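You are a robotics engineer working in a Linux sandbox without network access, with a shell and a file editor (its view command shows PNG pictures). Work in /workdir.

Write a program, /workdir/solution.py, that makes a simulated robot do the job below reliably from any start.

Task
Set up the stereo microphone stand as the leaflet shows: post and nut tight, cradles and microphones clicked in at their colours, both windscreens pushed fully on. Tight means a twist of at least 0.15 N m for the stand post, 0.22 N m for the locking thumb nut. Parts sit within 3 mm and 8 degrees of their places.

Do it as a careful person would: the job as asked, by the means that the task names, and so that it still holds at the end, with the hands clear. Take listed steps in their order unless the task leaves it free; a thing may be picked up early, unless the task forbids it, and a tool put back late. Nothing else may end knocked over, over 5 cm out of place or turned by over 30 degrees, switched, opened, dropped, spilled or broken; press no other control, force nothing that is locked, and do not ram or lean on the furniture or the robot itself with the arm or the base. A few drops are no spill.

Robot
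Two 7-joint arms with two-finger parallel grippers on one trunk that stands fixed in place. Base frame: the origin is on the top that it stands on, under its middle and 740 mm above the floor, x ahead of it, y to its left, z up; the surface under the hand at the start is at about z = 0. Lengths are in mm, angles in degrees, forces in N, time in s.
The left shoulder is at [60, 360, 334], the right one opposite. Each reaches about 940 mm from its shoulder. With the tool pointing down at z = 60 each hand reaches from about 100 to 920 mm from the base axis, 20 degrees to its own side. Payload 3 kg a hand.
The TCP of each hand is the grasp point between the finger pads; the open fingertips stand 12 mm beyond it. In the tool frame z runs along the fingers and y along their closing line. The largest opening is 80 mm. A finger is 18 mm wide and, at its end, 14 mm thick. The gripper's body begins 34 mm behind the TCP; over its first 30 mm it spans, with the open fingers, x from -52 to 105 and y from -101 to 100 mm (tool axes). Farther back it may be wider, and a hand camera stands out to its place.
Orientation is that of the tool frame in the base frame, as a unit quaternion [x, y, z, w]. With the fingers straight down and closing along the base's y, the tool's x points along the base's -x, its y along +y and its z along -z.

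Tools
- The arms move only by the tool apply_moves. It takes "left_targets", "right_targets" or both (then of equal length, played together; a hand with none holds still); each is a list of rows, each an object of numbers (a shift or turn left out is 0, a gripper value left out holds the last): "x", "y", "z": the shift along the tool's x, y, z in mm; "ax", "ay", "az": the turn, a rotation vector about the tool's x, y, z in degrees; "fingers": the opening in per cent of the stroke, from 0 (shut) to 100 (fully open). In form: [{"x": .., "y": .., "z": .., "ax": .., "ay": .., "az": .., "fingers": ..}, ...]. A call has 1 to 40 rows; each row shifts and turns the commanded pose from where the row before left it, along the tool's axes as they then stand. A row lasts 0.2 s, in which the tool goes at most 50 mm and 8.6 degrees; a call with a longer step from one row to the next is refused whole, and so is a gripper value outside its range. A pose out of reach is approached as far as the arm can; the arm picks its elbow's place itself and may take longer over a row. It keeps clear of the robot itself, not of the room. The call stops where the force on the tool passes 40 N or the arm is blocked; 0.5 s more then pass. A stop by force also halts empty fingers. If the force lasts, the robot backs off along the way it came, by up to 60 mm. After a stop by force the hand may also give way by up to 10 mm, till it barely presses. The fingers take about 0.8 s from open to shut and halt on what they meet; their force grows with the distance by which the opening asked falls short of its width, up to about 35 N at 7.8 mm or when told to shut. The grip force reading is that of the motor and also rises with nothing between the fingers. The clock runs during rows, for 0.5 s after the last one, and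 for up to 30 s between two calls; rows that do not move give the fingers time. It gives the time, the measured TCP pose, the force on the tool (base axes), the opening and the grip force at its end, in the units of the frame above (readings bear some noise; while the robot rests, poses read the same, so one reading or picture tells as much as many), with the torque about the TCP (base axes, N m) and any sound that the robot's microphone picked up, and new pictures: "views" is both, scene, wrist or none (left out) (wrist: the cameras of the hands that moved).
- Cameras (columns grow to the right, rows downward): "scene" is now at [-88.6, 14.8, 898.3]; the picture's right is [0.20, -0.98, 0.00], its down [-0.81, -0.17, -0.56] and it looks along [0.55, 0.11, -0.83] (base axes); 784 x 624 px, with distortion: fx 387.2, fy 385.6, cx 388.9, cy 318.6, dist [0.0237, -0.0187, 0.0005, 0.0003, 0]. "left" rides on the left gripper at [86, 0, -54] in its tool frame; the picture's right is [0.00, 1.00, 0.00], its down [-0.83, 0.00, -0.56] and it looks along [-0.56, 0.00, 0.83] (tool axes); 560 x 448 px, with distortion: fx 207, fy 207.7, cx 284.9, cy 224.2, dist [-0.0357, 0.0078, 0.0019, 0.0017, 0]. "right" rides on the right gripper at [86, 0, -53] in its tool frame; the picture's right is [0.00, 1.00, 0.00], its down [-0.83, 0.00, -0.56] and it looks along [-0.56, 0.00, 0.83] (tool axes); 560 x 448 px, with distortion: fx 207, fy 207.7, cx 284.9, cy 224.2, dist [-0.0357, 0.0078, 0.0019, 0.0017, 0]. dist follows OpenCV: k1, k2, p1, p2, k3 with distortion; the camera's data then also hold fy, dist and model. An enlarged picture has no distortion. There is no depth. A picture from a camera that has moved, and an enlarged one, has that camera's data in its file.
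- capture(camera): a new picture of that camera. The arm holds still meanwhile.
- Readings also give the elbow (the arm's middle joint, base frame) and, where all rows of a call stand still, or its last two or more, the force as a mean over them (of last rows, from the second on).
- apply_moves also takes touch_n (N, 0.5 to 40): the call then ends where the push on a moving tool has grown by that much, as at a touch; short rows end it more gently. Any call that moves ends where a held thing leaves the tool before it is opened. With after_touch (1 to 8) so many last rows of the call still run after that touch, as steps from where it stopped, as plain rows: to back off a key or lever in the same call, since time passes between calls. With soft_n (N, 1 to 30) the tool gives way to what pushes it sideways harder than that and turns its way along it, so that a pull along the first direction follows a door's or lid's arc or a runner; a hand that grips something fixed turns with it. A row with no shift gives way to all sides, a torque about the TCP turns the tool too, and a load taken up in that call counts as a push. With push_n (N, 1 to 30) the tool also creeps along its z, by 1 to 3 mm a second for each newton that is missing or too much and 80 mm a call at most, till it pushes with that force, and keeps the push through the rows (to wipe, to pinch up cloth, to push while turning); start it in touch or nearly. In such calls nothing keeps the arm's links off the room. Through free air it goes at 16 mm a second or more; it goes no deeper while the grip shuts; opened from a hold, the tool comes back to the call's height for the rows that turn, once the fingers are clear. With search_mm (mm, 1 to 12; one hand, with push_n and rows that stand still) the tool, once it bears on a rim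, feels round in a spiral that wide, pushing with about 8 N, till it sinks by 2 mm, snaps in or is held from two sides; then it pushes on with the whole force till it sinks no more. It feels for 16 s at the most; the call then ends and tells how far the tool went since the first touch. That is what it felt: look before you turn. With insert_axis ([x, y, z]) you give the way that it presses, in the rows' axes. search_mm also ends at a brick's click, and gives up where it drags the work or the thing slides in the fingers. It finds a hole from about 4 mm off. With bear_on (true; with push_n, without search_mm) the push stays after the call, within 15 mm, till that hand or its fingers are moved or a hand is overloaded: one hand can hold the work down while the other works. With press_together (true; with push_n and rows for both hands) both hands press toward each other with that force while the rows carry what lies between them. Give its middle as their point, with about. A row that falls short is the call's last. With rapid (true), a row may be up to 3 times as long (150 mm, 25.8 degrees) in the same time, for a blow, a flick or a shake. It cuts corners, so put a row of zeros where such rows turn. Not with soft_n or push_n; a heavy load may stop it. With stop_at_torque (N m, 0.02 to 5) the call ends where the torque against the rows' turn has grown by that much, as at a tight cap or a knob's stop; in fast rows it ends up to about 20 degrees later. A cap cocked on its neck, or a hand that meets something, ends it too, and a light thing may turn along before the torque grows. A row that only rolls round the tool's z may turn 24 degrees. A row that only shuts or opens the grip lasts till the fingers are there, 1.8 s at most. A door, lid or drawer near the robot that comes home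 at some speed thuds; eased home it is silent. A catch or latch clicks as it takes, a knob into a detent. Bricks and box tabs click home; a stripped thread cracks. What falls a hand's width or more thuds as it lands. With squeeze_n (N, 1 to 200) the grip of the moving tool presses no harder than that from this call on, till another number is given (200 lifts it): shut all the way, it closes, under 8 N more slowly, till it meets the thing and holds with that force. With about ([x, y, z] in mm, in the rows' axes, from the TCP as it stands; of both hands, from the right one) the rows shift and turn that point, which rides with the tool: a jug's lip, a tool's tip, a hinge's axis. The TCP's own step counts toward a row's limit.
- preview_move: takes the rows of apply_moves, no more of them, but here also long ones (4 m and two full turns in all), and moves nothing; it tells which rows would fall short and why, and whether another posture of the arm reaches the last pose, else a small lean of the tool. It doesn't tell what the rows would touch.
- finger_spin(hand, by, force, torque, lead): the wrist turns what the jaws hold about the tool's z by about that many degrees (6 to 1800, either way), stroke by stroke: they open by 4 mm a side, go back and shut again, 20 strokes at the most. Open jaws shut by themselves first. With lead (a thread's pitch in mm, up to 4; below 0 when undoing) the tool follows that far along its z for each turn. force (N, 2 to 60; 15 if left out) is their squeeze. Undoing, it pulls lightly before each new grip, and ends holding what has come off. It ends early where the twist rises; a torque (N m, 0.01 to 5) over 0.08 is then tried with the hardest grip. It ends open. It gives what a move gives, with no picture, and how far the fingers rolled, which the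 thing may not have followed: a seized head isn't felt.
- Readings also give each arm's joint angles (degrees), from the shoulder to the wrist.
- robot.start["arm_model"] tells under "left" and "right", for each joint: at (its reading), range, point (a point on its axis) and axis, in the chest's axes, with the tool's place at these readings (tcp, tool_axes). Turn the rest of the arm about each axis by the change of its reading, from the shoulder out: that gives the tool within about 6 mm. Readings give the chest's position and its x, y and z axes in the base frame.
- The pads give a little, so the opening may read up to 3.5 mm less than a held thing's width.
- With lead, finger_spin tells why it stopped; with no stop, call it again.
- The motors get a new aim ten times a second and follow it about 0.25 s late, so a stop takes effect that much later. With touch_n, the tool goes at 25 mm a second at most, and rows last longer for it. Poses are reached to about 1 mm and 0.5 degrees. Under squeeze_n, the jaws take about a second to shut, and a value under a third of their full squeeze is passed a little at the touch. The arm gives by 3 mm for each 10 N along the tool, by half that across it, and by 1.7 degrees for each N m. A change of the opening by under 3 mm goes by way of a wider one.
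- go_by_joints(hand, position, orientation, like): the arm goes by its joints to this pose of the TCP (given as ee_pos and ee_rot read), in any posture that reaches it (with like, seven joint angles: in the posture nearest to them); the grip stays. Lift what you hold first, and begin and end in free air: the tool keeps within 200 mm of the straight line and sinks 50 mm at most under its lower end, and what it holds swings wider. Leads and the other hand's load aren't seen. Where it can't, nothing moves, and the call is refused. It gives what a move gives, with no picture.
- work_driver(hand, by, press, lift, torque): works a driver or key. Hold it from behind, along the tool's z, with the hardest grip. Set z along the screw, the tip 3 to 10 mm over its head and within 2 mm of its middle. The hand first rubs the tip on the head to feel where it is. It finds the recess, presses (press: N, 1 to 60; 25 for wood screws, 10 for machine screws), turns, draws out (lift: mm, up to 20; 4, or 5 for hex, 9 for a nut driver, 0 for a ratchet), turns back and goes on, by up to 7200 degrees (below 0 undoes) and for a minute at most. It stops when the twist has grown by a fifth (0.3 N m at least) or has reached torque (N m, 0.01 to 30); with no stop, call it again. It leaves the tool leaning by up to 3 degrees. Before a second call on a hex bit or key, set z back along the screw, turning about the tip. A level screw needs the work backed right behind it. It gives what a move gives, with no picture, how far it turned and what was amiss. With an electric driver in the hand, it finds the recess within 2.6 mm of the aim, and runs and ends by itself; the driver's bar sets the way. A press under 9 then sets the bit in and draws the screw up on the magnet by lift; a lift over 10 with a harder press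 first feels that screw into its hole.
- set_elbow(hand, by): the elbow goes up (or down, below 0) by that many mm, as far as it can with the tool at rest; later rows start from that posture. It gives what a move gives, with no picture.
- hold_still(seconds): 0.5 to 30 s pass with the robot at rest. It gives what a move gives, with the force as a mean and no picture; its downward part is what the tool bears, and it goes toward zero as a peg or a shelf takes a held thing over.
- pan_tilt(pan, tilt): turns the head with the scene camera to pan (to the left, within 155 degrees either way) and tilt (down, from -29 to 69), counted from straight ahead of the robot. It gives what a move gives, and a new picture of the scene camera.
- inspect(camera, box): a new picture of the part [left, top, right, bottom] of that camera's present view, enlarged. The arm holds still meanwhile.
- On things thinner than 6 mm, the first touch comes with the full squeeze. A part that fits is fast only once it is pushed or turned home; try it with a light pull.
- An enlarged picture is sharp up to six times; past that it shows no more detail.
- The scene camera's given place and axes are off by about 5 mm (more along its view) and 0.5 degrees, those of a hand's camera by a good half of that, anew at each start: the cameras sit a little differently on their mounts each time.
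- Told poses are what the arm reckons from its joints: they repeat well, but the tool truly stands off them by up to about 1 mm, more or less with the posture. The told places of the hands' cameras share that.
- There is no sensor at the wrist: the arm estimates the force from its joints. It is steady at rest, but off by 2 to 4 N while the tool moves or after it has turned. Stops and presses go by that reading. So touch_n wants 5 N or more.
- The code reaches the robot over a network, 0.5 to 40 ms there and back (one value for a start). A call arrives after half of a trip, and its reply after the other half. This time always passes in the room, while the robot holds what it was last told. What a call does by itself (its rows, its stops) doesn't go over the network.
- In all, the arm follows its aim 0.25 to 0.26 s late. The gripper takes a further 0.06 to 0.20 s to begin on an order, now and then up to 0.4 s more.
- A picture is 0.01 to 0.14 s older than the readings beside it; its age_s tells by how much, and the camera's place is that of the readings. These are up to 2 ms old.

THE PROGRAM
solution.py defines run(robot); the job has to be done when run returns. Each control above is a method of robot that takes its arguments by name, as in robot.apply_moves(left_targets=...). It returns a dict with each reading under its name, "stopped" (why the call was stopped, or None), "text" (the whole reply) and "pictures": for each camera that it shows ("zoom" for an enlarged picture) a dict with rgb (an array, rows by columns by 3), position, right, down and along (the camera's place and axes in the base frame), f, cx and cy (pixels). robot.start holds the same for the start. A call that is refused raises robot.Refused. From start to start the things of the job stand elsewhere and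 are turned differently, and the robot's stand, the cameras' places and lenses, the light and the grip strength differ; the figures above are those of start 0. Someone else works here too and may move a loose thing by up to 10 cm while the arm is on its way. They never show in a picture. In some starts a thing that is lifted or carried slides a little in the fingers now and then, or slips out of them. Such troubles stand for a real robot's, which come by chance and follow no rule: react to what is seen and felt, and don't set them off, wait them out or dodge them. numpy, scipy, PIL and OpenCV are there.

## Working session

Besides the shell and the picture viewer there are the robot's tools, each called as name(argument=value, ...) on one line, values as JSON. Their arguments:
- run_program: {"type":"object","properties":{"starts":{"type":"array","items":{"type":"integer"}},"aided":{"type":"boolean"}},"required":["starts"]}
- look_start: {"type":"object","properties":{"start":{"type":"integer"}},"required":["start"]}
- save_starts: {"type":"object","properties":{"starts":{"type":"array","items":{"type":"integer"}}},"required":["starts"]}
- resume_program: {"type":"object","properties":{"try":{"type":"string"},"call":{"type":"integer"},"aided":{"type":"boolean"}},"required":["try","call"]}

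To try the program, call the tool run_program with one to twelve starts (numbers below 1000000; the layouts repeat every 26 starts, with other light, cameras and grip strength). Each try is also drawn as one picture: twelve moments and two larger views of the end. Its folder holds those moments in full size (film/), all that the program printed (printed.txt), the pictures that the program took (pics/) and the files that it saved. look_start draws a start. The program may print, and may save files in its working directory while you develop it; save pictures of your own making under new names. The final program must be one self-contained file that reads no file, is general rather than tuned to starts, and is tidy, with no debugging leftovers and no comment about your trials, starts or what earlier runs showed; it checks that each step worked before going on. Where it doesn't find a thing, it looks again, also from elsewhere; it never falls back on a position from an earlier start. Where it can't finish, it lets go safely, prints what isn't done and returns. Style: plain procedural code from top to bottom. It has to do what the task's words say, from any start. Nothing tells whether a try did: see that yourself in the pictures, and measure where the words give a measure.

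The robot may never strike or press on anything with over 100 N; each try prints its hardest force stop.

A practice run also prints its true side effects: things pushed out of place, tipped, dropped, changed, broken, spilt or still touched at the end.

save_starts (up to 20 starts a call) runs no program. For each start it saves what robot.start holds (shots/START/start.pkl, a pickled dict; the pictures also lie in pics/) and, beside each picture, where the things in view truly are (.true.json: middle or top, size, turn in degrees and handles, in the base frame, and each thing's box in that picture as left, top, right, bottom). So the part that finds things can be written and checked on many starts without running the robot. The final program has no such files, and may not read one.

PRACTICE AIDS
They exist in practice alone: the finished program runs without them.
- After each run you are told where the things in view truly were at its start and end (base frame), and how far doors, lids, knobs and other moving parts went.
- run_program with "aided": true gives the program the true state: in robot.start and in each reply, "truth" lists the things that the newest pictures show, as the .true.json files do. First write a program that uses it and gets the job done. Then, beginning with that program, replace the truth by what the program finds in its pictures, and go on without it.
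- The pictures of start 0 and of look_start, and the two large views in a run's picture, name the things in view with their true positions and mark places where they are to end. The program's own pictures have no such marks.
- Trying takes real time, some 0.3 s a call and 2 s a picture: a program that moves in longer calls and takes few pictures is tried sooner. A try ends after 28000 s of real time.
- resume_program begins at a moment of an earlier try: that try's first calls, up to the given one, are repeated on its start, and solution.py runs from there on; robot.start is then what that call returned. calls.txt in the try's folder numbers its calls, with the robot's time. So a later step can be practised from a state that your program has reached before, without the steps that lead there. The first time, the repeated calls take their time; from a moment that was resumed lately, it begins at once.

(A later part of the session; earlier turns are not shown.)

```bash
        glide(job, hand, T @ frame((0, 0, -50)), pace=20)
        raise


def pick_up(job, hand, name, goal):
    """Take a loose part by a grip that lets the hand put it at the goal."""
    shape = SHAPES[name]
    views = [look_down_on(job, hand, name)]
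    job.place[name] = rested(job, name, job.place[name])
    for looked_twice in (False, True):
        _, T, opening, across = plan_grip(job, hand, name, goal)
        if T is None:
            raise Setback(f'the {hand} hand has no room to take the {name}')
        hover = T @ frame((0, 0, -55))
        if norm(untwist(inv(job.aim[hand]) @ hover)) > 12:
            travel(job, hand, hover, opening=opening, rest=2)
        else:
            glide(job, hand, hover, opening=opening)
        if not looked_twice:
            views.append(zoom(job, hand, outline(job, name), 10))
            sure, found = polish(views, shape, job.place[name])
            if max(sure, polish(views[1:], shape, found)[0]) < 0.4:
                raise Setback(f'the {name} has moved')
            job.place[name] = rested(job, name, found)
    close_on(job, hand, T, across)
    job.held[hand] = (name, inv(job.place.pop(name)) @ tool(job, hand))
    glide(job, hand, raised(hover, 10), pace=20)


def find_close_up(views, shape, T, axes, reach, give):
    """Find a part near T in close pictures; reach and give are shifts and turns in `axes`."""
    local = inv(axes) @ T
    turns = lattice(*[spread(r, 3) for r in reach[3:]])
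    shifts = lattice(*[spread(r, 1) for r in reach[:3]]) @ axes[:3, :3].T
    frames = [axes @ twist(np.r_[0, 0, 0, t]) @ local for t in turns]
    _, far = match(views[0], shape, frames, shifts, 1)
    near, met = refit(views, shape, T, give, (1.5, 1, 0.7, 0.5, 0.4), axes)
    far, far_met = refit(views, shape, far, give, (1.5, 1, 0.7, 0.5, 0.4), axes)
    return (far, far_met) if far_met > met + 0.08 else (near, met)


def look_in_hand(job, hand):
    """Measure how the held part sits between the fingers."""
    name, grip = job.held[hand]
    shape, T = SHAPES[name], tool(job, hand)
    P = carry(inv(grip), shape['cloud'])
    P = P[(P[:, 2] > -16) & (np.abs(P[:, 0]) < 65)]
    view = zoom(job, hand, carry(T, P), 9, colours=False)
    found, met = find_close_up([view], shape, T @ inv(grip), T, (9, 0, 9, 0, 21, 0),
                               (2, 1, 2, 0.3, 3, 1))
    if met < 0.35:
        raise Setback(f'the {name} is not seen in the fingers')
    job.held[hand] = (name, inv(found) @ T)


def measure(job, hand, name, about, stations, give):
    """Measure a part of the stand around a point, from these tool frames."""
    P = outline(job, name)
    P = P[norm(P - about, axis=1) < (45 if name in ('bar', 'foot', 'post') else 110)]
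    P = P[P[:, 2] > BOARD_TOP + 22]
    views = []
    for T in stations:
        glide(job, hand, T, pace=25, rest=2)
        views.append(zoom(job, hand, P, 8, colours=False))
    T, met = find_close_up(views, SHAPES[name], job.place[name], frame(about),
                           (9, 9, 0, 0, 0, 9 if give[5] else 0), give)
    if met < 0.3:
        raise Setback(f'the {name} is not seen in its place')
    job.place[name] = T


def line_up(job, hand, name):
    """Measure the held part and its seat; gives the tool frame that seats the part."""
    base, _, slide = SEATS[name]
    goal, grip = seat_of(job, name), job.held[hand][1]
    T = easiest(job, hand, name, raised(goal, 2), grip, width(job, hand), obstacles(job))[1]
    if T is None:
        raise Setback(f'the {name} cannot be put on as it is held')
    spin = inv(raised(goal, 2)) @ T @ inv(grip)
    above = raised(T, slide + 22)
    if 'windscreen' in name:
        above = frame(-25 * goal[:3, 2]) @ above
    stations = [above @ frame((0, y, 0)) for y in (-30, 30)]
    travel(job, hand, stations[0])
    about = carry(goal, slide * UP) if name in THREADS else goal[:3, 3]
    measure(job, hand, base, about, stations, FREEDOM[base.split()[-1]])
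    look_in_hand(job, hand)
    T = seat_of(job, name) @ spin @ job.held[hand][1]
    if gap(np.vstack([finger_boxes(width(job, hand)), HAND_BOXES]), raised(T, 1),
           obstacles(job)) == 0:
        raise Setback(f'the {name} has slid too far in the fingers')
    return T


# How far each part of the stand may be shifted and turned from where it is expected.
FREEDOM = {'foot': (3, 3, 0.3, 0, 0, 0), 'post': (3, 3, 1, 0, 0, 0), 'ring': (1, 1, 3, 0, 0, 0),
           'bar': (2, 2, 1, 0.1, 0.1, 3), 'nut': (1, 1, 3, 0, 0, 0),
           'cradle': (2, 2, 1, 0.2, 0.2, 3), 'microphone': (2, 2, 1, 1, 1, 3),
           'windscreen': (2, 2, 1, 1, 1, 2)}


def feed(job, hand, T, start, end, lag=2.0):
    """Lower the tool in short steps between two heights over T, till something holds it up.

    Gives the height that it got to."""
    for height in np.linspace(start, end, int((start - end) / 3) + 2)[1:]:
        play(job, hand, way(job.aim[hand], raised(T, height), 1.6), rest=1)
        reached = tool(job, hand)[2, 3] - T[2, 3]
        if reached - height > lag:
            break
    return reached


def slide_on(job, hand, name, stop, push):
    """Slide the held part down till it is `stop` mm short of its seat, and lean on it a little."""
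    slide = SEATS[name][2]
    for nudges in (((0, 0), (0.8, 0), (-0.8, 0)), ((0, 0), (0, 0.8), (0, -0.8))):
        seat = line_up(job, hand, name)
        glide(job, hand, raised(seat, slide + 12), pace=20)
        for nudge in nudges:
            T = frame(carry(turn('z', yaw_of(seat)), nudge + (0,))) @ seat
            settle(job, hand, raised(T, slide + 2))
            if feed(job, hand, T, slide + 2, stop - push) < stop + 1.8:
                return T
            play(job, hand, way(job.aim[hand], raised(T, slide + 5), 4))
        glide(job, hand, raised(seat, slide + 22), pace=20)
    raise Setback(f'the {name} does not go on')


def let_go(job, hand):
    name, grip = job.held.pop(hand)
    job.place[name] = tool(job, hand) @ inv(grip)
    set_fingers(job, hand, width(job, hand) + 12)


def back_away(job, hand, distance=40):
    glide(job, hand, job.aim[hand] @ frame((0, 0, -distance)), pace=15)


def lean_on(job, hand, T, force):
    """Lower the fingers from just above T till they push down with this force."""
    settle(job, hand, raised(T, 2.5))
    play(job, hand, [], rest=3)
    idle = job.readings[hand + '_contact_force'][2]
    for height in np.arange(1.0, -7.0, -0.6):
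        play(job, hand, [raised(T, height)], rest=3)
        if job.readings[hand + '_contact_force'][2] - idle > force:
            return
    raise Setback('the fingers met nothing to press on')


def free_spot(job, hand):
    """The roomiest spot of the board that is handy for this arm."""
    spots = carry(job.board, lattice(spread(100, 20), spread(330, 20), 0))
    slabs = carry(job.board, lattice(spread(160, 10), spread(400, 10), 0))
    cloud = np.vstack([obstacles(job)[::5], slabs[ground(job, slabs) > BOARD_TOP]])
    room = norm(spots[:, None, :2] - cloud[:, :2], axis=2).min(1)
    reach = np.array([norm(from_shoulder(job, hand, spot)) for spot in spots])
    return spots[(np.minimum(room, 100) - np.abs(reach - 520) / 10).argmax()]


def put_aside(job, hand):
    """Set what the hand holds down on a free spot of the board, the best way up that it can."""
    name, grip = job.held[hand]
    shape, spot, cloud = SHAPES[name], free_spot(job, hand), obstacles(job)
    options = []
    for rank, up in enumerate(shape['ups'] + [-grip[:3, 2]]):
        for yaw in range(0, 360, 30):
            R = turn('z', yaw) @ swing(up, UP)
            low = np.r_[middle(shape, R)[:2], carry(R, shape['cloud'])[:, 2].min()]
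            cost, T = easiest(job, hand, name, frame(spot - low) @ R, grip,
                              width(job, hand) + 12, cloud)
            options.append((cost + 20 * rank, T))
    T = min(options, key=lambda option: option[0])[1]
    T = downward(spot + 14 * UP, heading(job, hand, spot)) if T is None else T
    travel(job, hand, raised(T, 25))
    feed(job, hand, T, 25, -4)
    let_go(job, hand)
    back_away(job, hand, 55)


EOF
cat > src/80_steps.py <<'EOF'
# ------------------------------------------------------- the leaflet's steps

def confirm(job, hand, name, tolerance):
    """Look whether a part that was let go sits in its place; gives its shift from there."""
    goal = job.place[name] = seat_of(job, name)
    stations = [job.aim[hand] @ frame((0, y, 0)) for y in (-25, 25)]
    lift = headroom(job, hand, stations)
    if lift:
        glide(job, hand, raised(job.aim[hand], lift), pace=20)
    about = carry(goal, 100 * UP) if name == 'post' else middle(SHAPES[name], goal)
    measure(job, hand, name, about, [raised(T, lift) for T in stations],
            FREEDOM[name.split()[-1]])
    off = inv(goal) @ job.place[name]
    if norm(off[:3, 3]) > tolerance or angle(off[:3, 2], UP) > 5:
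        raise Setback(f'the {name} sits {norm(off[:3, 3]):.1f} mm off its place')
    return off[:3, 3]


def spin(job, hand, by, torque):
    """Turn what is between the fingers clockwise; tells whether it held this torque."""
    reply = call(job, 'finger_spin', hand=hand, by=by, force=20, torque=torque, lead=PITCH)
    job.aim[hand] = tool(job, hand)
    return 'rose to the torque' in reply['text']


def tighten(job, hand, tight):
    """Run a thread down, then give it a firm last twist."""
    for _ in range(5):
        if spin(job, hand, 900, 1.1 * tight):
            if spin(job, hand, 40, 1.45 * tight) or spin(job, hand, 40, 1.1 * tight):
                return True
    return False


def screw_on(job, hand, name):
    tight, length = THREADS[name]
    slide_on(job, hand, name, length, 1.5)
    grip = job.held[hand][1]
    _, across, in_line = SHAPES[name]['grips'][0]
    if norm(grip[:3, 3] - in_line[:3, 3]) > 2 or angle(grip[:3, 2], -UP) > 2:
        let_go(job, hand)
        back_away(job, hand, 55)
        point = carry(seat_of(job, name) @ in_line, (0, 0, -length))
        T = downward(point, heading(job, hand, point))
        travel(job, hand, raised(T, 55), opening=across + 20)
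        close_on(job, hand, T, across)
    job.held.pop(hand, None)
    job.place[name] = seat_of(job, name)
    firm = tighten(job, hand, tight)
    back_away(job, hand, 30)
    confirm(job, hand, name, 2.0)
    if not firm:
        raise Setback(f'the {name} does not get tight')


def lay_on(job, hand, name):
    slide_on(job, hand, name, 0, 0.8)
    let_go(job, hand)
    back_away(job, hand)
    confirm(job, hand, name, 2.5)


def clicked(job):
    return bool(job.sounds) and job.sounds[-1] != 'pop'


def press_home(job, hand, name, top, opening):
    """Press on top of a part with the fingertips till its clip takes."""
    T = downward(top + 12 * UP, yaw_of(job.aim[hand]))
    glide(job, hand, raised(T, 20), pace=20, opening=opening, rest=2)
    for force in (6, 11):
        lean_on(job, hand, T, force)
        play(job, hand, way(job.aim[hand], raised(T, 5), 3))
        if clicked(job):
            break
    glide(job, hand, raised(T, 25), pace=15, opening=50)
    if not clicked(job):
        raise Setback(f'the {name} does not click in')


def click_cradle(job, hand, name):
    job.sounds.clear()
    slide_on(job, hand, name, 0, 2.5)
    let_go(job, hand)
    back_away(job, hand)
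    if not clicked(job):
        press_home(job, hand, name, carry(seat_of(job, name), 38 * UP), 12)
    confirm(job, hand, name, 2.5)


def click_microphone(job, hand, name):
    job.sounds.clear()
    slide_on(job, hand, name, 0.5, 0)
    let_go(job, hand)
    back_away(job, hand)
    confirm(job, hand, name, 2.0)
    press_home(job, hand, name, job.place[name][:3, 3] + 10 * UP, 0)


def hold_down(job, hand, name):
    """Keep a microphone in its clip with the shut fingertips, slanting in over its tail."""
    T = job.place[name]
    T = (downward(carry(T, (0, 0, -3)) + 10 * UP, bearing(T[:3, 2])) @ turn('y', -50)
         @ frame((-9, 0, -12)))
    waiting = raised(T @ frame((0, 0, -90)), 15)
    travel(job, hand, waiting, opening=0)
    glide(job, hand, raised(T, 12), pace=25)
    job.retreat[hand] = [raised(T, 12), waiting]
    lean_on(job, hand, T, 6.5)


def withdraw(job, hand):
    """Take a hand out of close quarters by the way that was noted for it."""
    for T in job.retreat.pop(hand, []):
        glide(job, hand, T, pace=12)


def push_home(job, hand, T, axis):
    """Ease the windscreen along the microphone's axis to T, or till it bottoms."""
    play(job, hand, way(job.aim[hand], frame(3 * axis) @ T, 1.0), rest=3)
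    idle = axis @ job.readings[hand + '_contact_force']
    for _ in range(12):
        left = axis @ (tool(job, hand) - T)[:3, 3]
        if left < 0.2 or axis @ job.readings[hand + '_contact_force'] - idle > 3:
            return
        play(job, hand, [frame(-min(left, 0.6) * axis) @ job.aim[hand]], rest=3)


def push_windscreen(job, hand, name):
    microphone, _, slide = SEATS[name]
    helper, = set(SIDE) - {hand}
    job.sounds[:] = ['snap']
    T = line_up(job, hand, name)
    axis = job.place[microphone][:3, 2]
    glide(job, hand, frame((slide + 12) * axis + 50 * UP) @ T, pace=25)
    glide(job, hand, frame((slide + 12) * axis) @ T, pace=20)
    job.retreat[hand] = [job.aim[hand]]
    hold_down(job, helper, microphone)
    seat = T @ inv(job.held[hand][1])
    look_in_hand(job, hand)
    T = seat @ job.held[hand][1]
    settle(job, hand, frame((slide + 3) * axis) @ T)
    push_home(job, hand, T, axis)
    let_go(job, hand)
    job.retreat[hand] = [frame(15 * axis) @ T, frame(15 * axis + 50 * UP) @ T]
    withdraw(job, hand)
    withdraw(job, helper)
    park(job, helper)
    glide(job, hand, downward(carry(job.place[microphone], 30 * UP) + 55 * UP, yaw_of(T)),
          pace=20, opening=STROKE)
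    if not clicked(job):
        press_home(job, hand, microphone, job.place[microphone][:3, 3] + 10 * UP, 0)
    confirm(job, hand, name, 2.5)


STEPS = [(screw_on, ['post']), (lay_on, ['ring']), (lay_on, ['bar']), (screw_on, ['nut']),
         (click_cradle, ['red cradle', 'white cradle']),
         (click_microphone, ['red microphone', 'white microphone']),
         (push_windscreen, ['first windscreen', 'second windscreen'])]


def fit_part(job, fitting, name):
    survey(job, name)
    hand = 'right' if 'windscreen' in name else nearest_hand(job, job.place[name][:3, 3])
    pick_up(job, hand, name, seat_of(job, name))
    fitting(job, hand, name)
    job.stand.append(name)


def clear_hands(job):
    """Leave both hands empty and aside."""
    for hand in sorted(SIDE, key=lambda hand: hand not in job.held):
        withdraw(job, hand)
    for hand in sorted(SIDE, key=lambda hand: hand in job.held):
        if hand in job.held and width(job, hand) < 6:
            del job.held[hand]
        if hand in job.held:
            put_aside(job, hand)
        park(job, hand)


def attempt(job, action, *arguments):
    """Do something; after a setback, say so and make the hands free. Tells whether it worked."""
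    try:
        action(job, *arguments)
        return True
    except Setback as setback:
        print(f'Setback: {setback}.')
    for _ in range(3):
        try:
            clear_hands(job)
            break
        except Setback as setback:
            print(f'Setback: {setback}.')
    return False


def assemble(job):
    """Go through the steps in order, and stop at one that cannot be done."""
    if not any(attempt(job, get_ready) for _ in range(4)):
        return
    for fitting, names in STEPS:
        for name in names * 6:
            if name not in job.stand and attempt(job, fit_part, fitting, name):
                print(f'The {name} is on.')
        if not set(names) <= set(job.stand):
            return


def new_job(robot):
    """All that is known of the robot and of the things."""
    lenses = {camera: told_view(picture) for camera, picture in robot.start['pictures'].items()}
    job = SimpleNamespace(
        robot=robot, readings=dict(robot.start), sounds=[], lens=lenses, tone={},
        fix={camera: np.eye(4) for camera in lenses},
        offset={camera: np.zeros(3) for camera in lenses},
        board=None, bar_rest=None, place={}, stand=[], held={}, retreat={}, bad_grips=[], misses=[])
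    job.aim = {hand: tool(job, hand) for hand in SIDE}
    job.mount = {hand: inv(job.aim[hand]) @ lenses[hand]['C'] for hand in SIDE}
    return job


def run(robot):
    job = new_job(robot)
    assemble(job)
    attempt(job, clear_hands)
    missing = [name for name in SEATS if name not in job.stand]
    print('Not done: ' + ', '.join(missing) + '.' if missing else 'The stand is set up.')
EOF
cat > dev/tplan.py <<'EOF'
exec(open('dev/off.py').read())
import sys
def truth_job(s):
    st=pickle.load(open(f'shots/{s}/start.pkl','rb')); job=new_job(SimpleNamespace(start=st)); seen={}
    for c in ('scene','left','right'):
        for t in json.load(open(f'shots/{s}/pics/000_{c}.true.json'))['things']: seen[t['name'],tuple(t['centre'])]=t
    g=lambda n,i=0:[t for t in seen.values() if n in t['name']][i]
    def put(n,t,R): job.place[n]=frame(np.array(t['centre'])-middle(SHAPES[n],R))@R
    for n,tn,i in (('foot','foot',0),('post','post',0),('ring','ring',0),('bar','stereo bar',0),('nut','nut',0),('red cradle','cradle',1),('white cradle','cradle',0)):
        put(n,g(tn,i),turn('z',g(tn,i)['yaw'] if SHAPES[n]['period'] else 0))
    for n,tn,i in (('red microphone','red banded',0),('white microphone','white banded',0),('first windscreen','foam',0),('second windscreen','foam',1)):
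        put(n,g(tn,i),turn('z',g(tn,i)['yaw']+90)@swing((1,0,0),UP))
    t=g('caddy'); job.place['caddy']=frame(np.r_[t['centre'][:2],9])@turn('z',t['yaw']-90); job.board=job.place['caddy']@frame((20,220,0)); job.bar_rest=job.place['bar']
    return job
if __name__=='__main__':
  for s in range(26):
    job=truth_job(s); o=[]; t0=time.time()
    for n in SEATS:
        h='right' if 'wind' in n else nearest_hand(job,job.place[n][:3,3]); c,T,op,ac=plan_grip(job,h,n,seat_of(job,n))
        if T is None: o.append(n+' NONE')
        else:
            cl=obstacles(job,n); gp=gap(finger_boxes(op),T,cl),gap(HAND_BOXES,T,cl); ln=angle(T[:3,2],-UP)
            if ln>5 or gp[0]<6 or gp[1]<8 or op-ac<20: o.append(f"{n[0]+n.split()[-1][:3]}:{h[0]} c{c:.0f} lean{ln:.0f} sl{op-ac:.0f} gap{gp[0]:.0f}/{gp[1]:.0f} z{(inv(job.place[n])@T)[2,3]:.0f}")
        job.place[n]=seat_of(job,n)
    print(s,round(time.time()-t0),'; '.join(o))
EOF
python3 dev/tplan.py
```

```text
0 1 fwin:r c7 lean15 sl6 gap6/30 z26
1 1 fwin:r c7 lean15 sl6 gap6/30 z26
2 1 rcra:l c1 lean0 sl12 gap9/24 z28; fwin:r c7 lean15 sl6 gap6/30 z26
3 1 bbar:l c4 lean0 sl20 gap10/8 z14; red microphone NONE; wmic:r c6 lean0 sl20 gap5/30 z-29; fwin:r c7 lean15 sl6 gap6/30 z26
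4 1 fwin:r c7 lean15 sl6 gap6/30 z26
5 1 fwin:r c7 lean15 sl6 gap6/30 z26
6 1 fwin:r c7 lean15 sl6 gap6/30 z26
7 1 bbar:l c4 lean0 sl20 gap30/8 z14; wmic:r c9 lean0 sl20 gap4/30 z52; fwin:r c6 lean15 sl12 gap3/30 z26
8 0 fwin:r c7 lean15 sl6 gap6/30 z26
9 1 bbar:l c5 lean0 sl20 gap9/7 z14; fwin:r c7 lean15 sl6 gap6/30 z26
10 1 wmic:r c8 lean0 sl12 gap6/30 z52; fwin:r c7 lean15 sl6 gap6/30 z26
11 1 rcra:l c4 lean30 sl20 gap30/24 z28; fwin:r c7 lean15 sl6 gap6/30 z26
12 1 bbar:l c5 lean0 sl20 gap30/7 z14; wmic:r c6 lean0 sl20 gap5/30 z-29; fwin:r c7 lean15 sl6 gap6/30 z26
13 1 rmic:r c8 lean0 sl6 gap30/28 z-29; wmic:r c10 lean15 sl20 gap10/29 z33; fwin:r c7 lean15 sl6 gap6/30 z26
14 1 wmic:r c7 lean0 sl20 gap6/25 z40; fwin:r c7 lean15 sl6 gap6/30 z26
15 2 wmic:r c6 lean0 sl20 gap5/28 z40; fwin:r c7 lean15 sl6 gap6/30 z26
16 1 rmic:r c6 lean0 sl20 gap6/30 z-29; fwin:r c7 lean15 sl6 gap6/30 z26
17 1 bbar:l c4 lean0 sl20 gap30/8 z14; fwin:r c6 lean15 sl12 gap3/30 z26
18 1 fwin:r c7 lean15 sl6 gap6/30 z26
19 1 rmic:r c6 lean0 sl20 gap6/30 z29; white microphone NONE; fwin:r c7 lean15 sl6 gap6/30 z26
20 1 bbar:l c5 lean0 sl12 gap7/9 z14; rmic:r c11 lean0 sl6 gap17/28 z-52; fwin:r c7 lean15 sl6 gap6/30 z26
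21 1 fwin:r c7 lean15 sl6 gap6/30 z26
22 1 fwin:r c7 lean15 sl6 gap6/30 z26
23 1 fwin:r c7 lean15 sl6 gap6/30 z26
24 1 rmic:r c6 lean0 sl20 gap5/27 z-29; wmic:r c6 lean0 sl20 gap5/30 z-29; fwin:r c7 lean15 sl6 gap6/30 z26
25 1 fwin:r c7 lean15 sl6 gap6/30 z26
```

```bash
cd /workdir && wc -l src/*.py dev/*.py && cat src/00_head.py src/10_geometry.py src/20_shapes.py src/25_parts.py
```

```text
   26 src/00_head.py
   77 src/10_geometry.py
  120 src/20_shapes.py
  174 src/25_parts.py
  120 src/30_fitting.py
  120 src/40_finding.py
  102 src/50_arms.py
   46 src/55_cameras.py
  125 src/60_planning.py
  180 src/65_survey.py
  229 src/70_handling.py
  228 src/80_steps.py
   91 dev/base.py
   53 dev/cal0.py
   40 dev/cal1.py
    8 dev/col.py
   34 dev/collect.py
   72 dev/dims.py
   33 dev/dims2.py
   41 dev/fing.py
    5 dev/head.py
    8 dev/leaf.py
   20 dev/off.py
   11 dev/t1.py
    2 dev/t2.py
   17 dev/tcal.py
   32 dev/tcol.py
   20 dev/tfind.py
   25 dev/tplan.py
 2059 total
"""Sets up the stereo microphone stand in the leaflet's order.

Lengths are in mm, angles in degrees, and a frame is a 4 x 4 matrix. Parts are found by
their colours and measured by fitting their edges to enlarged pictures.
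"""
import re
from itertools import product
from types import SimpleNamespace

import cv2
import numpy as np
from numpy.linalg import inv, norm
from scipy.spatial import ConvexHull
from scipy.spatial.transform import Rotation as Rot

UP = np.array([0.0, 0.0, 1.0])
SIDE = {'left': 1, 'right': -1}
STROKE = 80.0
BOARD_TOP = 9.0
SURE = 0.55


class Setback(Exception):
    """A step did not work out and may be tried again."""


# ---------------------------------------------------------------- geometry

def frame(p=(0, 0, 0), R=None):
    T = np.eye(4)
    T[:3, 3] = p
    if R is not None:
        T[:3, :3] = R
    return T


def turn(axis, degrees):
    return frame(R=Rot.from_euler(axis, degrees, degrees=True).as_matrix())


def twist(v):
    """Frame from a shift (mm) and a rotation vector (degrees)."""
    return frame(v[:3], cv2.Rodrigues(np.radians(np.asarray(v[3:], float)))[0])


def untwist(T):
    return np.r_[T[:3, 3], Rot.from_matrix(T[:3, :3]).as_rotvec(degrees=True)]


def carry(T, P):
    return np.asarray(P, float) @ T[:3, :3].T + T[:3, 3]


def raised(T, dz):
    return frame((0, 0, dz)) @ T


def unit(v):
    v = np.asarray(v, float)
    return v / (norm(v, axis=-1, keepdims=True) + 1e-12)


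def wrap(a, period=360.0):
    return (a + period / 2) % period - period / 2


def bearing(v):
    return float(np.degrees(np.arctan2(v[1], v[0])))


def angle(a, b):
    return float(np.degrees(np.arccos(np.clip(unit(a) @ unit(b), -1, 1))))


def swing(a, b):
    """The least rotation that takes direction a to direction b."""
    return twist(np.r_[0, 0, 0, unit(np.cross(a, b)) * angle(a, b)])


def project(view, P, C=None):
    """Pixels of base frame points; C overrides the camera's frame."""
    C = view['C'] if C is None else C
    q = (np.asarray(P, float) - C[:3, 3]) @ C[:3, :3]
    depth = np.maximum(q[..., 2], 1.0)
    x, y = q[..., 0] / depth, q[..., 1] / depth
    if view['dist'] is not None:
        k1, k2, p1, p2, k3 = view['dist']
        r2 = np.minimum(x * x + y * y, 3.2)
        g = 1 + r2 * (k1 + r2 * (k2 + r2 * k3))
        x, y = (x * g + 2 * p1 * x * y + p2 * (r2 + 2 * x * x),
                y * g + 2 * p2 * x * y + p1 * (r2 + 2 * y * y))
    return np.stack([view['cx'] + view['f'] * x, view['cy'] + view['fy'] * y], -1)


def sight(view, pixels, z):
    """Where the lines of sight through these pixels meet the level z."""
    K = np.array([[view['f'], 0, view['cx']], [0, view['fy'], view['cy']], [0, 0, 1]])
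    n = cv2.undistortPoints(np.asarray(pixels, float).reshape(-1, 1, 2), K, view['dist'])[:, 0]
    d = np.c_[n, np.ones(len(n))] @ view['C'][:3, :3].T
    eye = view['C'][:3, 3]
    return eye + d * ((z - eye[2]) / np.minimum(d[:, 2:], -1e-3))


# ------------------------------------------------------------------ shapes
# A shape lists edge points with their directions, round flanks (whose outline depends on
# the view), convex solids, points spread over these solids, and coloured patches of skin.

def new_shape(**facts):
    return dict(points=np.zeros((0, 3)), along=np.zeros((0, 3)), cloud=np.zeros((0, 3)),
                flanks=[], solids=[], skin=[], **facts)


def add_edge(shape, points, along):
    shape['points'] = np.vstack([shape['points'], points])
    shape['along'] = np.vstack([shape['along'], np.broadcast_to(along, np.shape(points))])


def add_line(shape, a, b, n):
    a, b = np.array(a, float), np.array(b, float)
    add_edge(shape, a + np.linspace(0.1, 0.9, n)[:, None] * (b - a), unit(b - a))


def add_rectangle(shape, x, y, z, n):
    for s in (-1, 1):
        add_line(shape, (s * x, -y, z), (s * x, y, z), n)
        add_line(shape, (-x, s * y, z), (x, s * y, z), n)


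def circle(r, z, n):
    a = (np.arange(n) + 0.5) * 2 * np.pi / n
    return np.c_[r * np.cos(a), r * np.sin(a), np.full(n, float(z))]


def circles(n, *profile):
    return np.vstack([circle(r, z, n) for r, z in profile])


def add_circles(shape, n, *profile):
    for r, z in profile:
        add_edge(shape, circle(r, z, n), np.cross(UP, circle(1, 0, n)))


def lattice(xs, ys, zs):
    return np.stack(np.meshgrid(xs, ys, zs, indexing='ij'), -1).reshape(-1, 3).astype(float)


def spread(reach, step):
    return np.arange(-int(reach / step), int(reach / step) + 1) * step


def add_solid(shape, corners):
    hull = ConvexHull(corners)
    shape['solids'].append(np.unique(hull.equations.round(5), axis=0))
    mix = np.array([(i, j, 24 - i - j) for i in range(25) for j in range(25 - i)]) / 24
    points = np.vstack([corners, (mix @ corners[hull.simplices]).reshape(-1, 3)])
    first = np.unique((points / 4).round() @ (1, 1e3, 1e6), return_index=True)[1]
    shape['cloud'] = np.vstack([shape['cloud'], points[first]])


def add_cylinder(shape, r, z0, z1, n):
    shape['flanks'].append((r, z0, z1, n))
    add_solid(shape, circles(20, (r, z0), (r, z1)))


def add_box(shape, xs, ys, zs, spacing):
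    corners = lattice(xs, ys, zs)
    add_solid(shape, corners)
    for i, bit in product(range(8), (1, 2, 4)):
        if not i & bit:
            a, b = corners[i], corners[i | bit]
            add_line(shape, a, b, int(norm(b - a) / spacing) + 2)


def middle(shape, T):
    return carry(T, UP * (shape['cloud'][:, 2].min() + shape['cloud'][:, 2].max()) / 2)


def hidden(solids, P, eye, grow=-0.12):
    """Which points have one of the solids between them and the eye."""
    out = np.zeros(len(P), bool)
    for faces in solids:
        room = grow - faces[:, 3] - P @ faces[:, :3].T
        rate = (eye - P) @ faces[:, :3].T
        t = room / np.where(np.abs(rate) < 1e-9, 1e-9, rate)
        enter = np.where(rate < 0, t, 0).max(1)
        leave = np.where(rate >= 0, t, 1).min(1)
        out |= np.maximum(enter, 0) < np.minimum(leave, 1)
    return out


def inside(view, pixels, margin=4):
    rows, cols = view['rgb'].shape[:2]
    return ((pixels > margin) & (pixels < (cols - 1 - margin, rows - 1 - margin))).all(-1)


def visible(view, shape, T, P, C):
    """Which of the shape's points are in the picture and behind nothing that is known."""
    placed = carry(T, P)
    seen = inside(view, project(view, placed, C))
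    seen[seen] = ~hidden(shape['solids'], P[seen], carry(inv(T), C[:3, 3]))
    for screen, back in view['screens']:
        if screen is not shape:
            seen[seen] = ~hidden(screen['solids'], carry(back, placed[seen]),
                                 carry(back, C[:3, 3]), 0.3)
    return seen


def edges_seen(view, shape, T, C):
    """Edge points and directions, in the shape's frame, that the view shows."""
    eye = carry(inv(T), C[:3, 3])
    P, D = [shape['points']], [shape['along']]
    for r, z0, z1, n in shape['flanks']:
        if norm(eye[:2]) > 1.5 * r:
            for side in (-1, 1):
                a = np.arctan2(eye[1], eye[0]) + side * np.arccos(r / norm(eye[:2]))
                z = z0 + np.linspace(0.1, 0.9, n) * (z1 - z0)
                P.append(lattice(r * np.cos(a), r * np.sin(a), z))
                D.append(np.tile(UP, (n, 1)))
    P, D = np.vstack(P), np.vstack(D)
    keep = visible(view, shape, T, P, C) & (np.abs((unit(P - eye) * D).sum(1)) < 0.97)
    return P[keep], D[keep]


# --------------------------------------------------------------- the parts
# Each has its own axis along z. It looks the same after a turn by `period` about that
# axis, and `ups` are its directions that can point up when it lies loose, likeliest first.
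# A grip is a cost, the width between the fingers and the tool's frame in the part's frame.

def grips(across, z, pitches, cost=0.0, spin=0):
    return [(cost, across, frame(UP * z) @ turn('z', spin) @ turn('y', 180 + pitch))
            for pitch in pitches]


def foot_shape():
    s = new_shape(period=0, ups=[UP])
    add_circles(s, 48, (4, 42), (5, 30.6), (13, 30), (13, 24), (69.8, 9.8), (69.8, 2))
    add_solid(s, circles(20, (4, 42), (4, 38)))
    add_cylinder(s, 5, 30.6, 40.5, 10)
    add_cylinder(s, 13, 24, 30, 6)
    add_solid(s, circles(32, (69.8, 0), (69.8, 10), (13, 24)))
    s['skin'] = [('dark', circles(12, (62, 12.5), (35, 19)))]
    return s


def post_shape():
    s = new_shape(period=0, ups=[UP, (1, 0, 0)])
    add_circles(s, 48, (4, 114), (11.9, 89.6), (11.9, 0.3))
    add_solid(s, circles(20, (4, 114), (4, 110)))
    add_cylinder(s, 5, 90, 111.8, 16)
    add_cylinder(s, 11.95, 0, 89.6, 40)
    s['skin'] = [('metal', circles(8, (2, 114), (8.5, 90)))]
    s['grips'] = grips(23.5, 84, [0]) + grips(23.5, 78, (-45, -30, 30, 45), 2)
    return s


def ring_shape():
    s = new_shape(period=0, ups=[UP])
    add_circles(s, 48, (16, 9), (16, 0), (5.4, 9))
    add_cylinder(s, 16, 0, 9, 6)
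    s['skin'] = [('blue', circles(12, (9, 9), (13, 9)))]
    s['grips'] = grips(32, 13.2, [0]) + grips(32, 15, (-30, -15, 15, 30), 2)
    return s


def bar_shape():
    s = new_shape(period=360, ups=[UP])
    add_box(s, (-100, 100), (-14, 14), (0, 8), 3)
    add_circles(s, 32, (5.7, 8))
    for end in (-1, 1):
        add_box(s, (end * 70.15, end * 79.85), (-4.85, 4.85), (8, 20), 1.5)
        for x in (40, 56):
            add_line(s, (end * x, -14, 8), (end * x, 14, 8), 12)
    s['skin'] = [('red', lattice((45, 51), (-8, 0, 8), 8)),
                 ('white', lattice((-45, -51), (-8, 0, 8), 8))]
    s['grips'] = grips(28, 13.5, [0]) + grips(28, 13.5, [0], spin=180)
    return s


def nut_shape():
    s = new_shape(period=0, ups=[UP])
    add_circles(s, 48, (16, 16), (16, 5), (5.3, 16))
    add_cylinder(s, 16, 5, 16, 6)
    add_solid(s, circles(20, (10, 0), (10, 5)))
    s['skin'] = [('metal', circles(12, (9, 16), (13, 16)))]
    s['grips'] = grips(31.5, 15, [0]) + grips(31.5, 17, (-30, -15, 15, 30), 4)
    return s


def cradle_shape(colour):
    s = new_shape(period=180, ups=[UP])
    add_box(s, (-10.9, 10.9), (-10.9, 10.9), (0, 14.2), 3)
    add_solid(s, lattice((-13.5, 13.5), (-16, 16), (14.2, 22.2)))
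    add_rectangle(s, 13.5, 16, 14.2, 10)
    for side in (-1, 1):
        add_solid(s, lattice((side * 12, side * 13.5), (-16, 16), (22.2, 38)))
        add_line(s, (side * 13.5, -16, 38), (side * 13.5, 16, 38), 14)
        add_line(s, (-5, side * 16, 22.2), (5, side * 16, 22.2), 6)
        for y in (-16, 16):
            add_line(s, (side * 13.5, y, 14.2), (side * 13.5, y, 38), 10)
    s['skin'] = [(colour, np.vstack([lattice((-13.5, 13.5), (-11, 0, 11), (19, 33)),
                                     lattice((-7, 7), (-11, 0, 11), (14.2, 22.3)),
                                     lattice((-8, 0, 8), (-16, 16), 18)]))]
    s['grips'] = grips(27, 28, spread(45, 15), spin=90) + grips(32, 23, [0], 4)
    return s


def microphone_shape(colour):
    s = new_shape(period=0, ups=[(1, 0, 0)])
    add_circles(s, 40, *[(10, z) for z in (-60, -52, -30, 45.5, 64)])
    add_cylinder(s, 10, -60, 64, 60)
    s['skin'] = [(colour, circles(12, (10, -46), (10, -36))),
                 ('dark', circles(12, (10, 51), (10, 58)))]
    s['grips'] = [(cost, across, G @ frame((0, 0, -3)))
                  for z in (-52, -46, -40, -34, -29, 29, 34, 40, 46, 52)
                  for cost, across, G in grips(20, z, (-105, -90, -75, 75, 90, 105), abs(z) / 8)]
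    return s


def windscreen_shape():
    s = new_shape(period=0, ups=[(1, 0, 0)])
    add_circles(s, 48, (17.9, 0), (12.3, 0), (16.9, 43.8))
    add_cylinder(s, 17.9, 0, 38, 24)
    add_solid(s, circles(20, (18, 38), (16.9, 43.8), (8, 48)))
    s['skin'] = [('dark', circles(12, (18, 6), (18, 21), (18, 36)))]
    s['grips'] = [(cost, across, G @ frame((0, 0, -3)))
                  for cost, across, G in grips(36, 26, (45, 75, 90))]
    return s


def caddy_shape():
    s = new_shape(period=360, ups=[UP])
    add_rectangle(s, 129.5, 99.5, 5, 60)
    for x, y in product((25, 85), (-4, -64)):
        add_box(s, (x - 5, x + 5), (y - 13.5, y + 13.5), (0, 12), 5)
        for wall in (y - 12.5, y + 12.5):
            add_solid(s, lattice((x - 5, x + 5), (wall - 1.5, wall + 1.5), (12, 19)))
    s['skin'] = [('wood', lattice((-122, 122), (-92, -30, 30, 92), 5))]
    return s


SHAPES = {'foot': foot_shape(), 'post': post_shape(), 'ring': ring_shape(), 'bar': bar_shape(),
          'nut': nut_shape(), 'red cradle': cradle_shape('red'),
          'white cradle': cradle_shape('white'), 'red microphone': microphone_shape('red'),
          'white microphone': microphone_shape('white'), 'first windscreen': windscreen_shape(),
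          'second windscreen': windscreen_shape(), 'caddy': caddy_shape()}

# For each part: what it sits on, its frame there, and how far it slides on to get there.
IN_CRADLE = frame((0, 0, 32.5), [[0, -1, 0], [0, 0, -1], [1, 0, 0]])
SEATS = {'post': ('foot', frame(UP * 30), 12), 'ring': ('post', frame(UP * 90), 24),
         'bar': ('post', frame(UP * 99), 15), 'nut': ('post', frame(UP * 107), 7),
         'red cradle': ('bar', frame((75, 0, 9)), 11),
         'white cradle': ('bar', frame((-75, 0, 9)), 11),
         'red microphone': ('red cradle', IN_CRADLE, 13),
         'white microphone': ('white cradle', IN_CRADLE, 13),
         'first windscreen': ('red microphone', frame(UP * 32), 32),
         'second windscreen': ('white microphone', frame(UP * 32), 32)}

# For each thread: the twist that counts as tight (N m), and its length. The pitch is common.
THREADS = {'post': (0.15, 4.8), 'nut': (0.22, 6.2)}
PITCH = 1.5


def fingers_shape(opening):
    """The fingers' edges in the tool's frame."""
    s = new_shape()
    for side in (-1, 1):
        for a, b, n in (((-8.8, 0.5, -5.6), (-8.8, 7.5, -5.6), 10),
                        ((8.8, 0.5, -5.6), (8.8, 7.5, -5.6), 10),
                        ((-8.8, 8.49, -5.6), (8.8, 8.49, -5.6), 16),
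                        ((8.8, 9.45, -6), (8.8, 9.45, 8), 16),
                        ((8.8, 14.31, -6), (8.8, 14.31, 8), 16),
                        ((-8.8, -0.08, -5.6), (-4.5, -0.08, -5.6), 6),
                        ((-9, 11.33, -10), (-10.2, 17.87, -20), 14),
                        ((9, 10.56, -10), (10.2, 15.94, -20), 14),
                        ((9, 18.31, -10), (10.2, 23.41, -20), 14)):
            add_line(s, *(np.array([a, b]) + (0, opening / 2, 0)) * (1, side, 1), n)
    return s


def finger_boxes(opening):
    """The room that the fingers need as they come in, as pairs of corners in the tool's frame."""
    boxes = np.array([((-9, 0, -37), (9, 14.5, 12)), ((-10, 8, -37), (10, 22, -8)),
                      ((-11, 10, -37), (11, 27.5, -18))]) + (0, opening / 2, 0)
    return np.sort(np.vstack([boxes, boxes * (1, -1, 1)]), axis=1)


# The same for the gripper's body, its back, its camera and the wrist.
HAND_BOXES = np.array([((-22, -102, -200), (22, 102, -34)), ((-32, -102, -200), (32, 102, -60)),
                       ((-53, -20, -150), (0, 20, -48)), ((0, -25, -150), (108, 25, -50)),
                       ((-48, -48, -280), (48, 48, -105))], float)


def shape_of(boxes):
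    return dict(solids=[np.c_[np.vstack([-np.eye(3), np.eye(3)]), np.r_[low, -high]]
                        for low, high in boxes])
```

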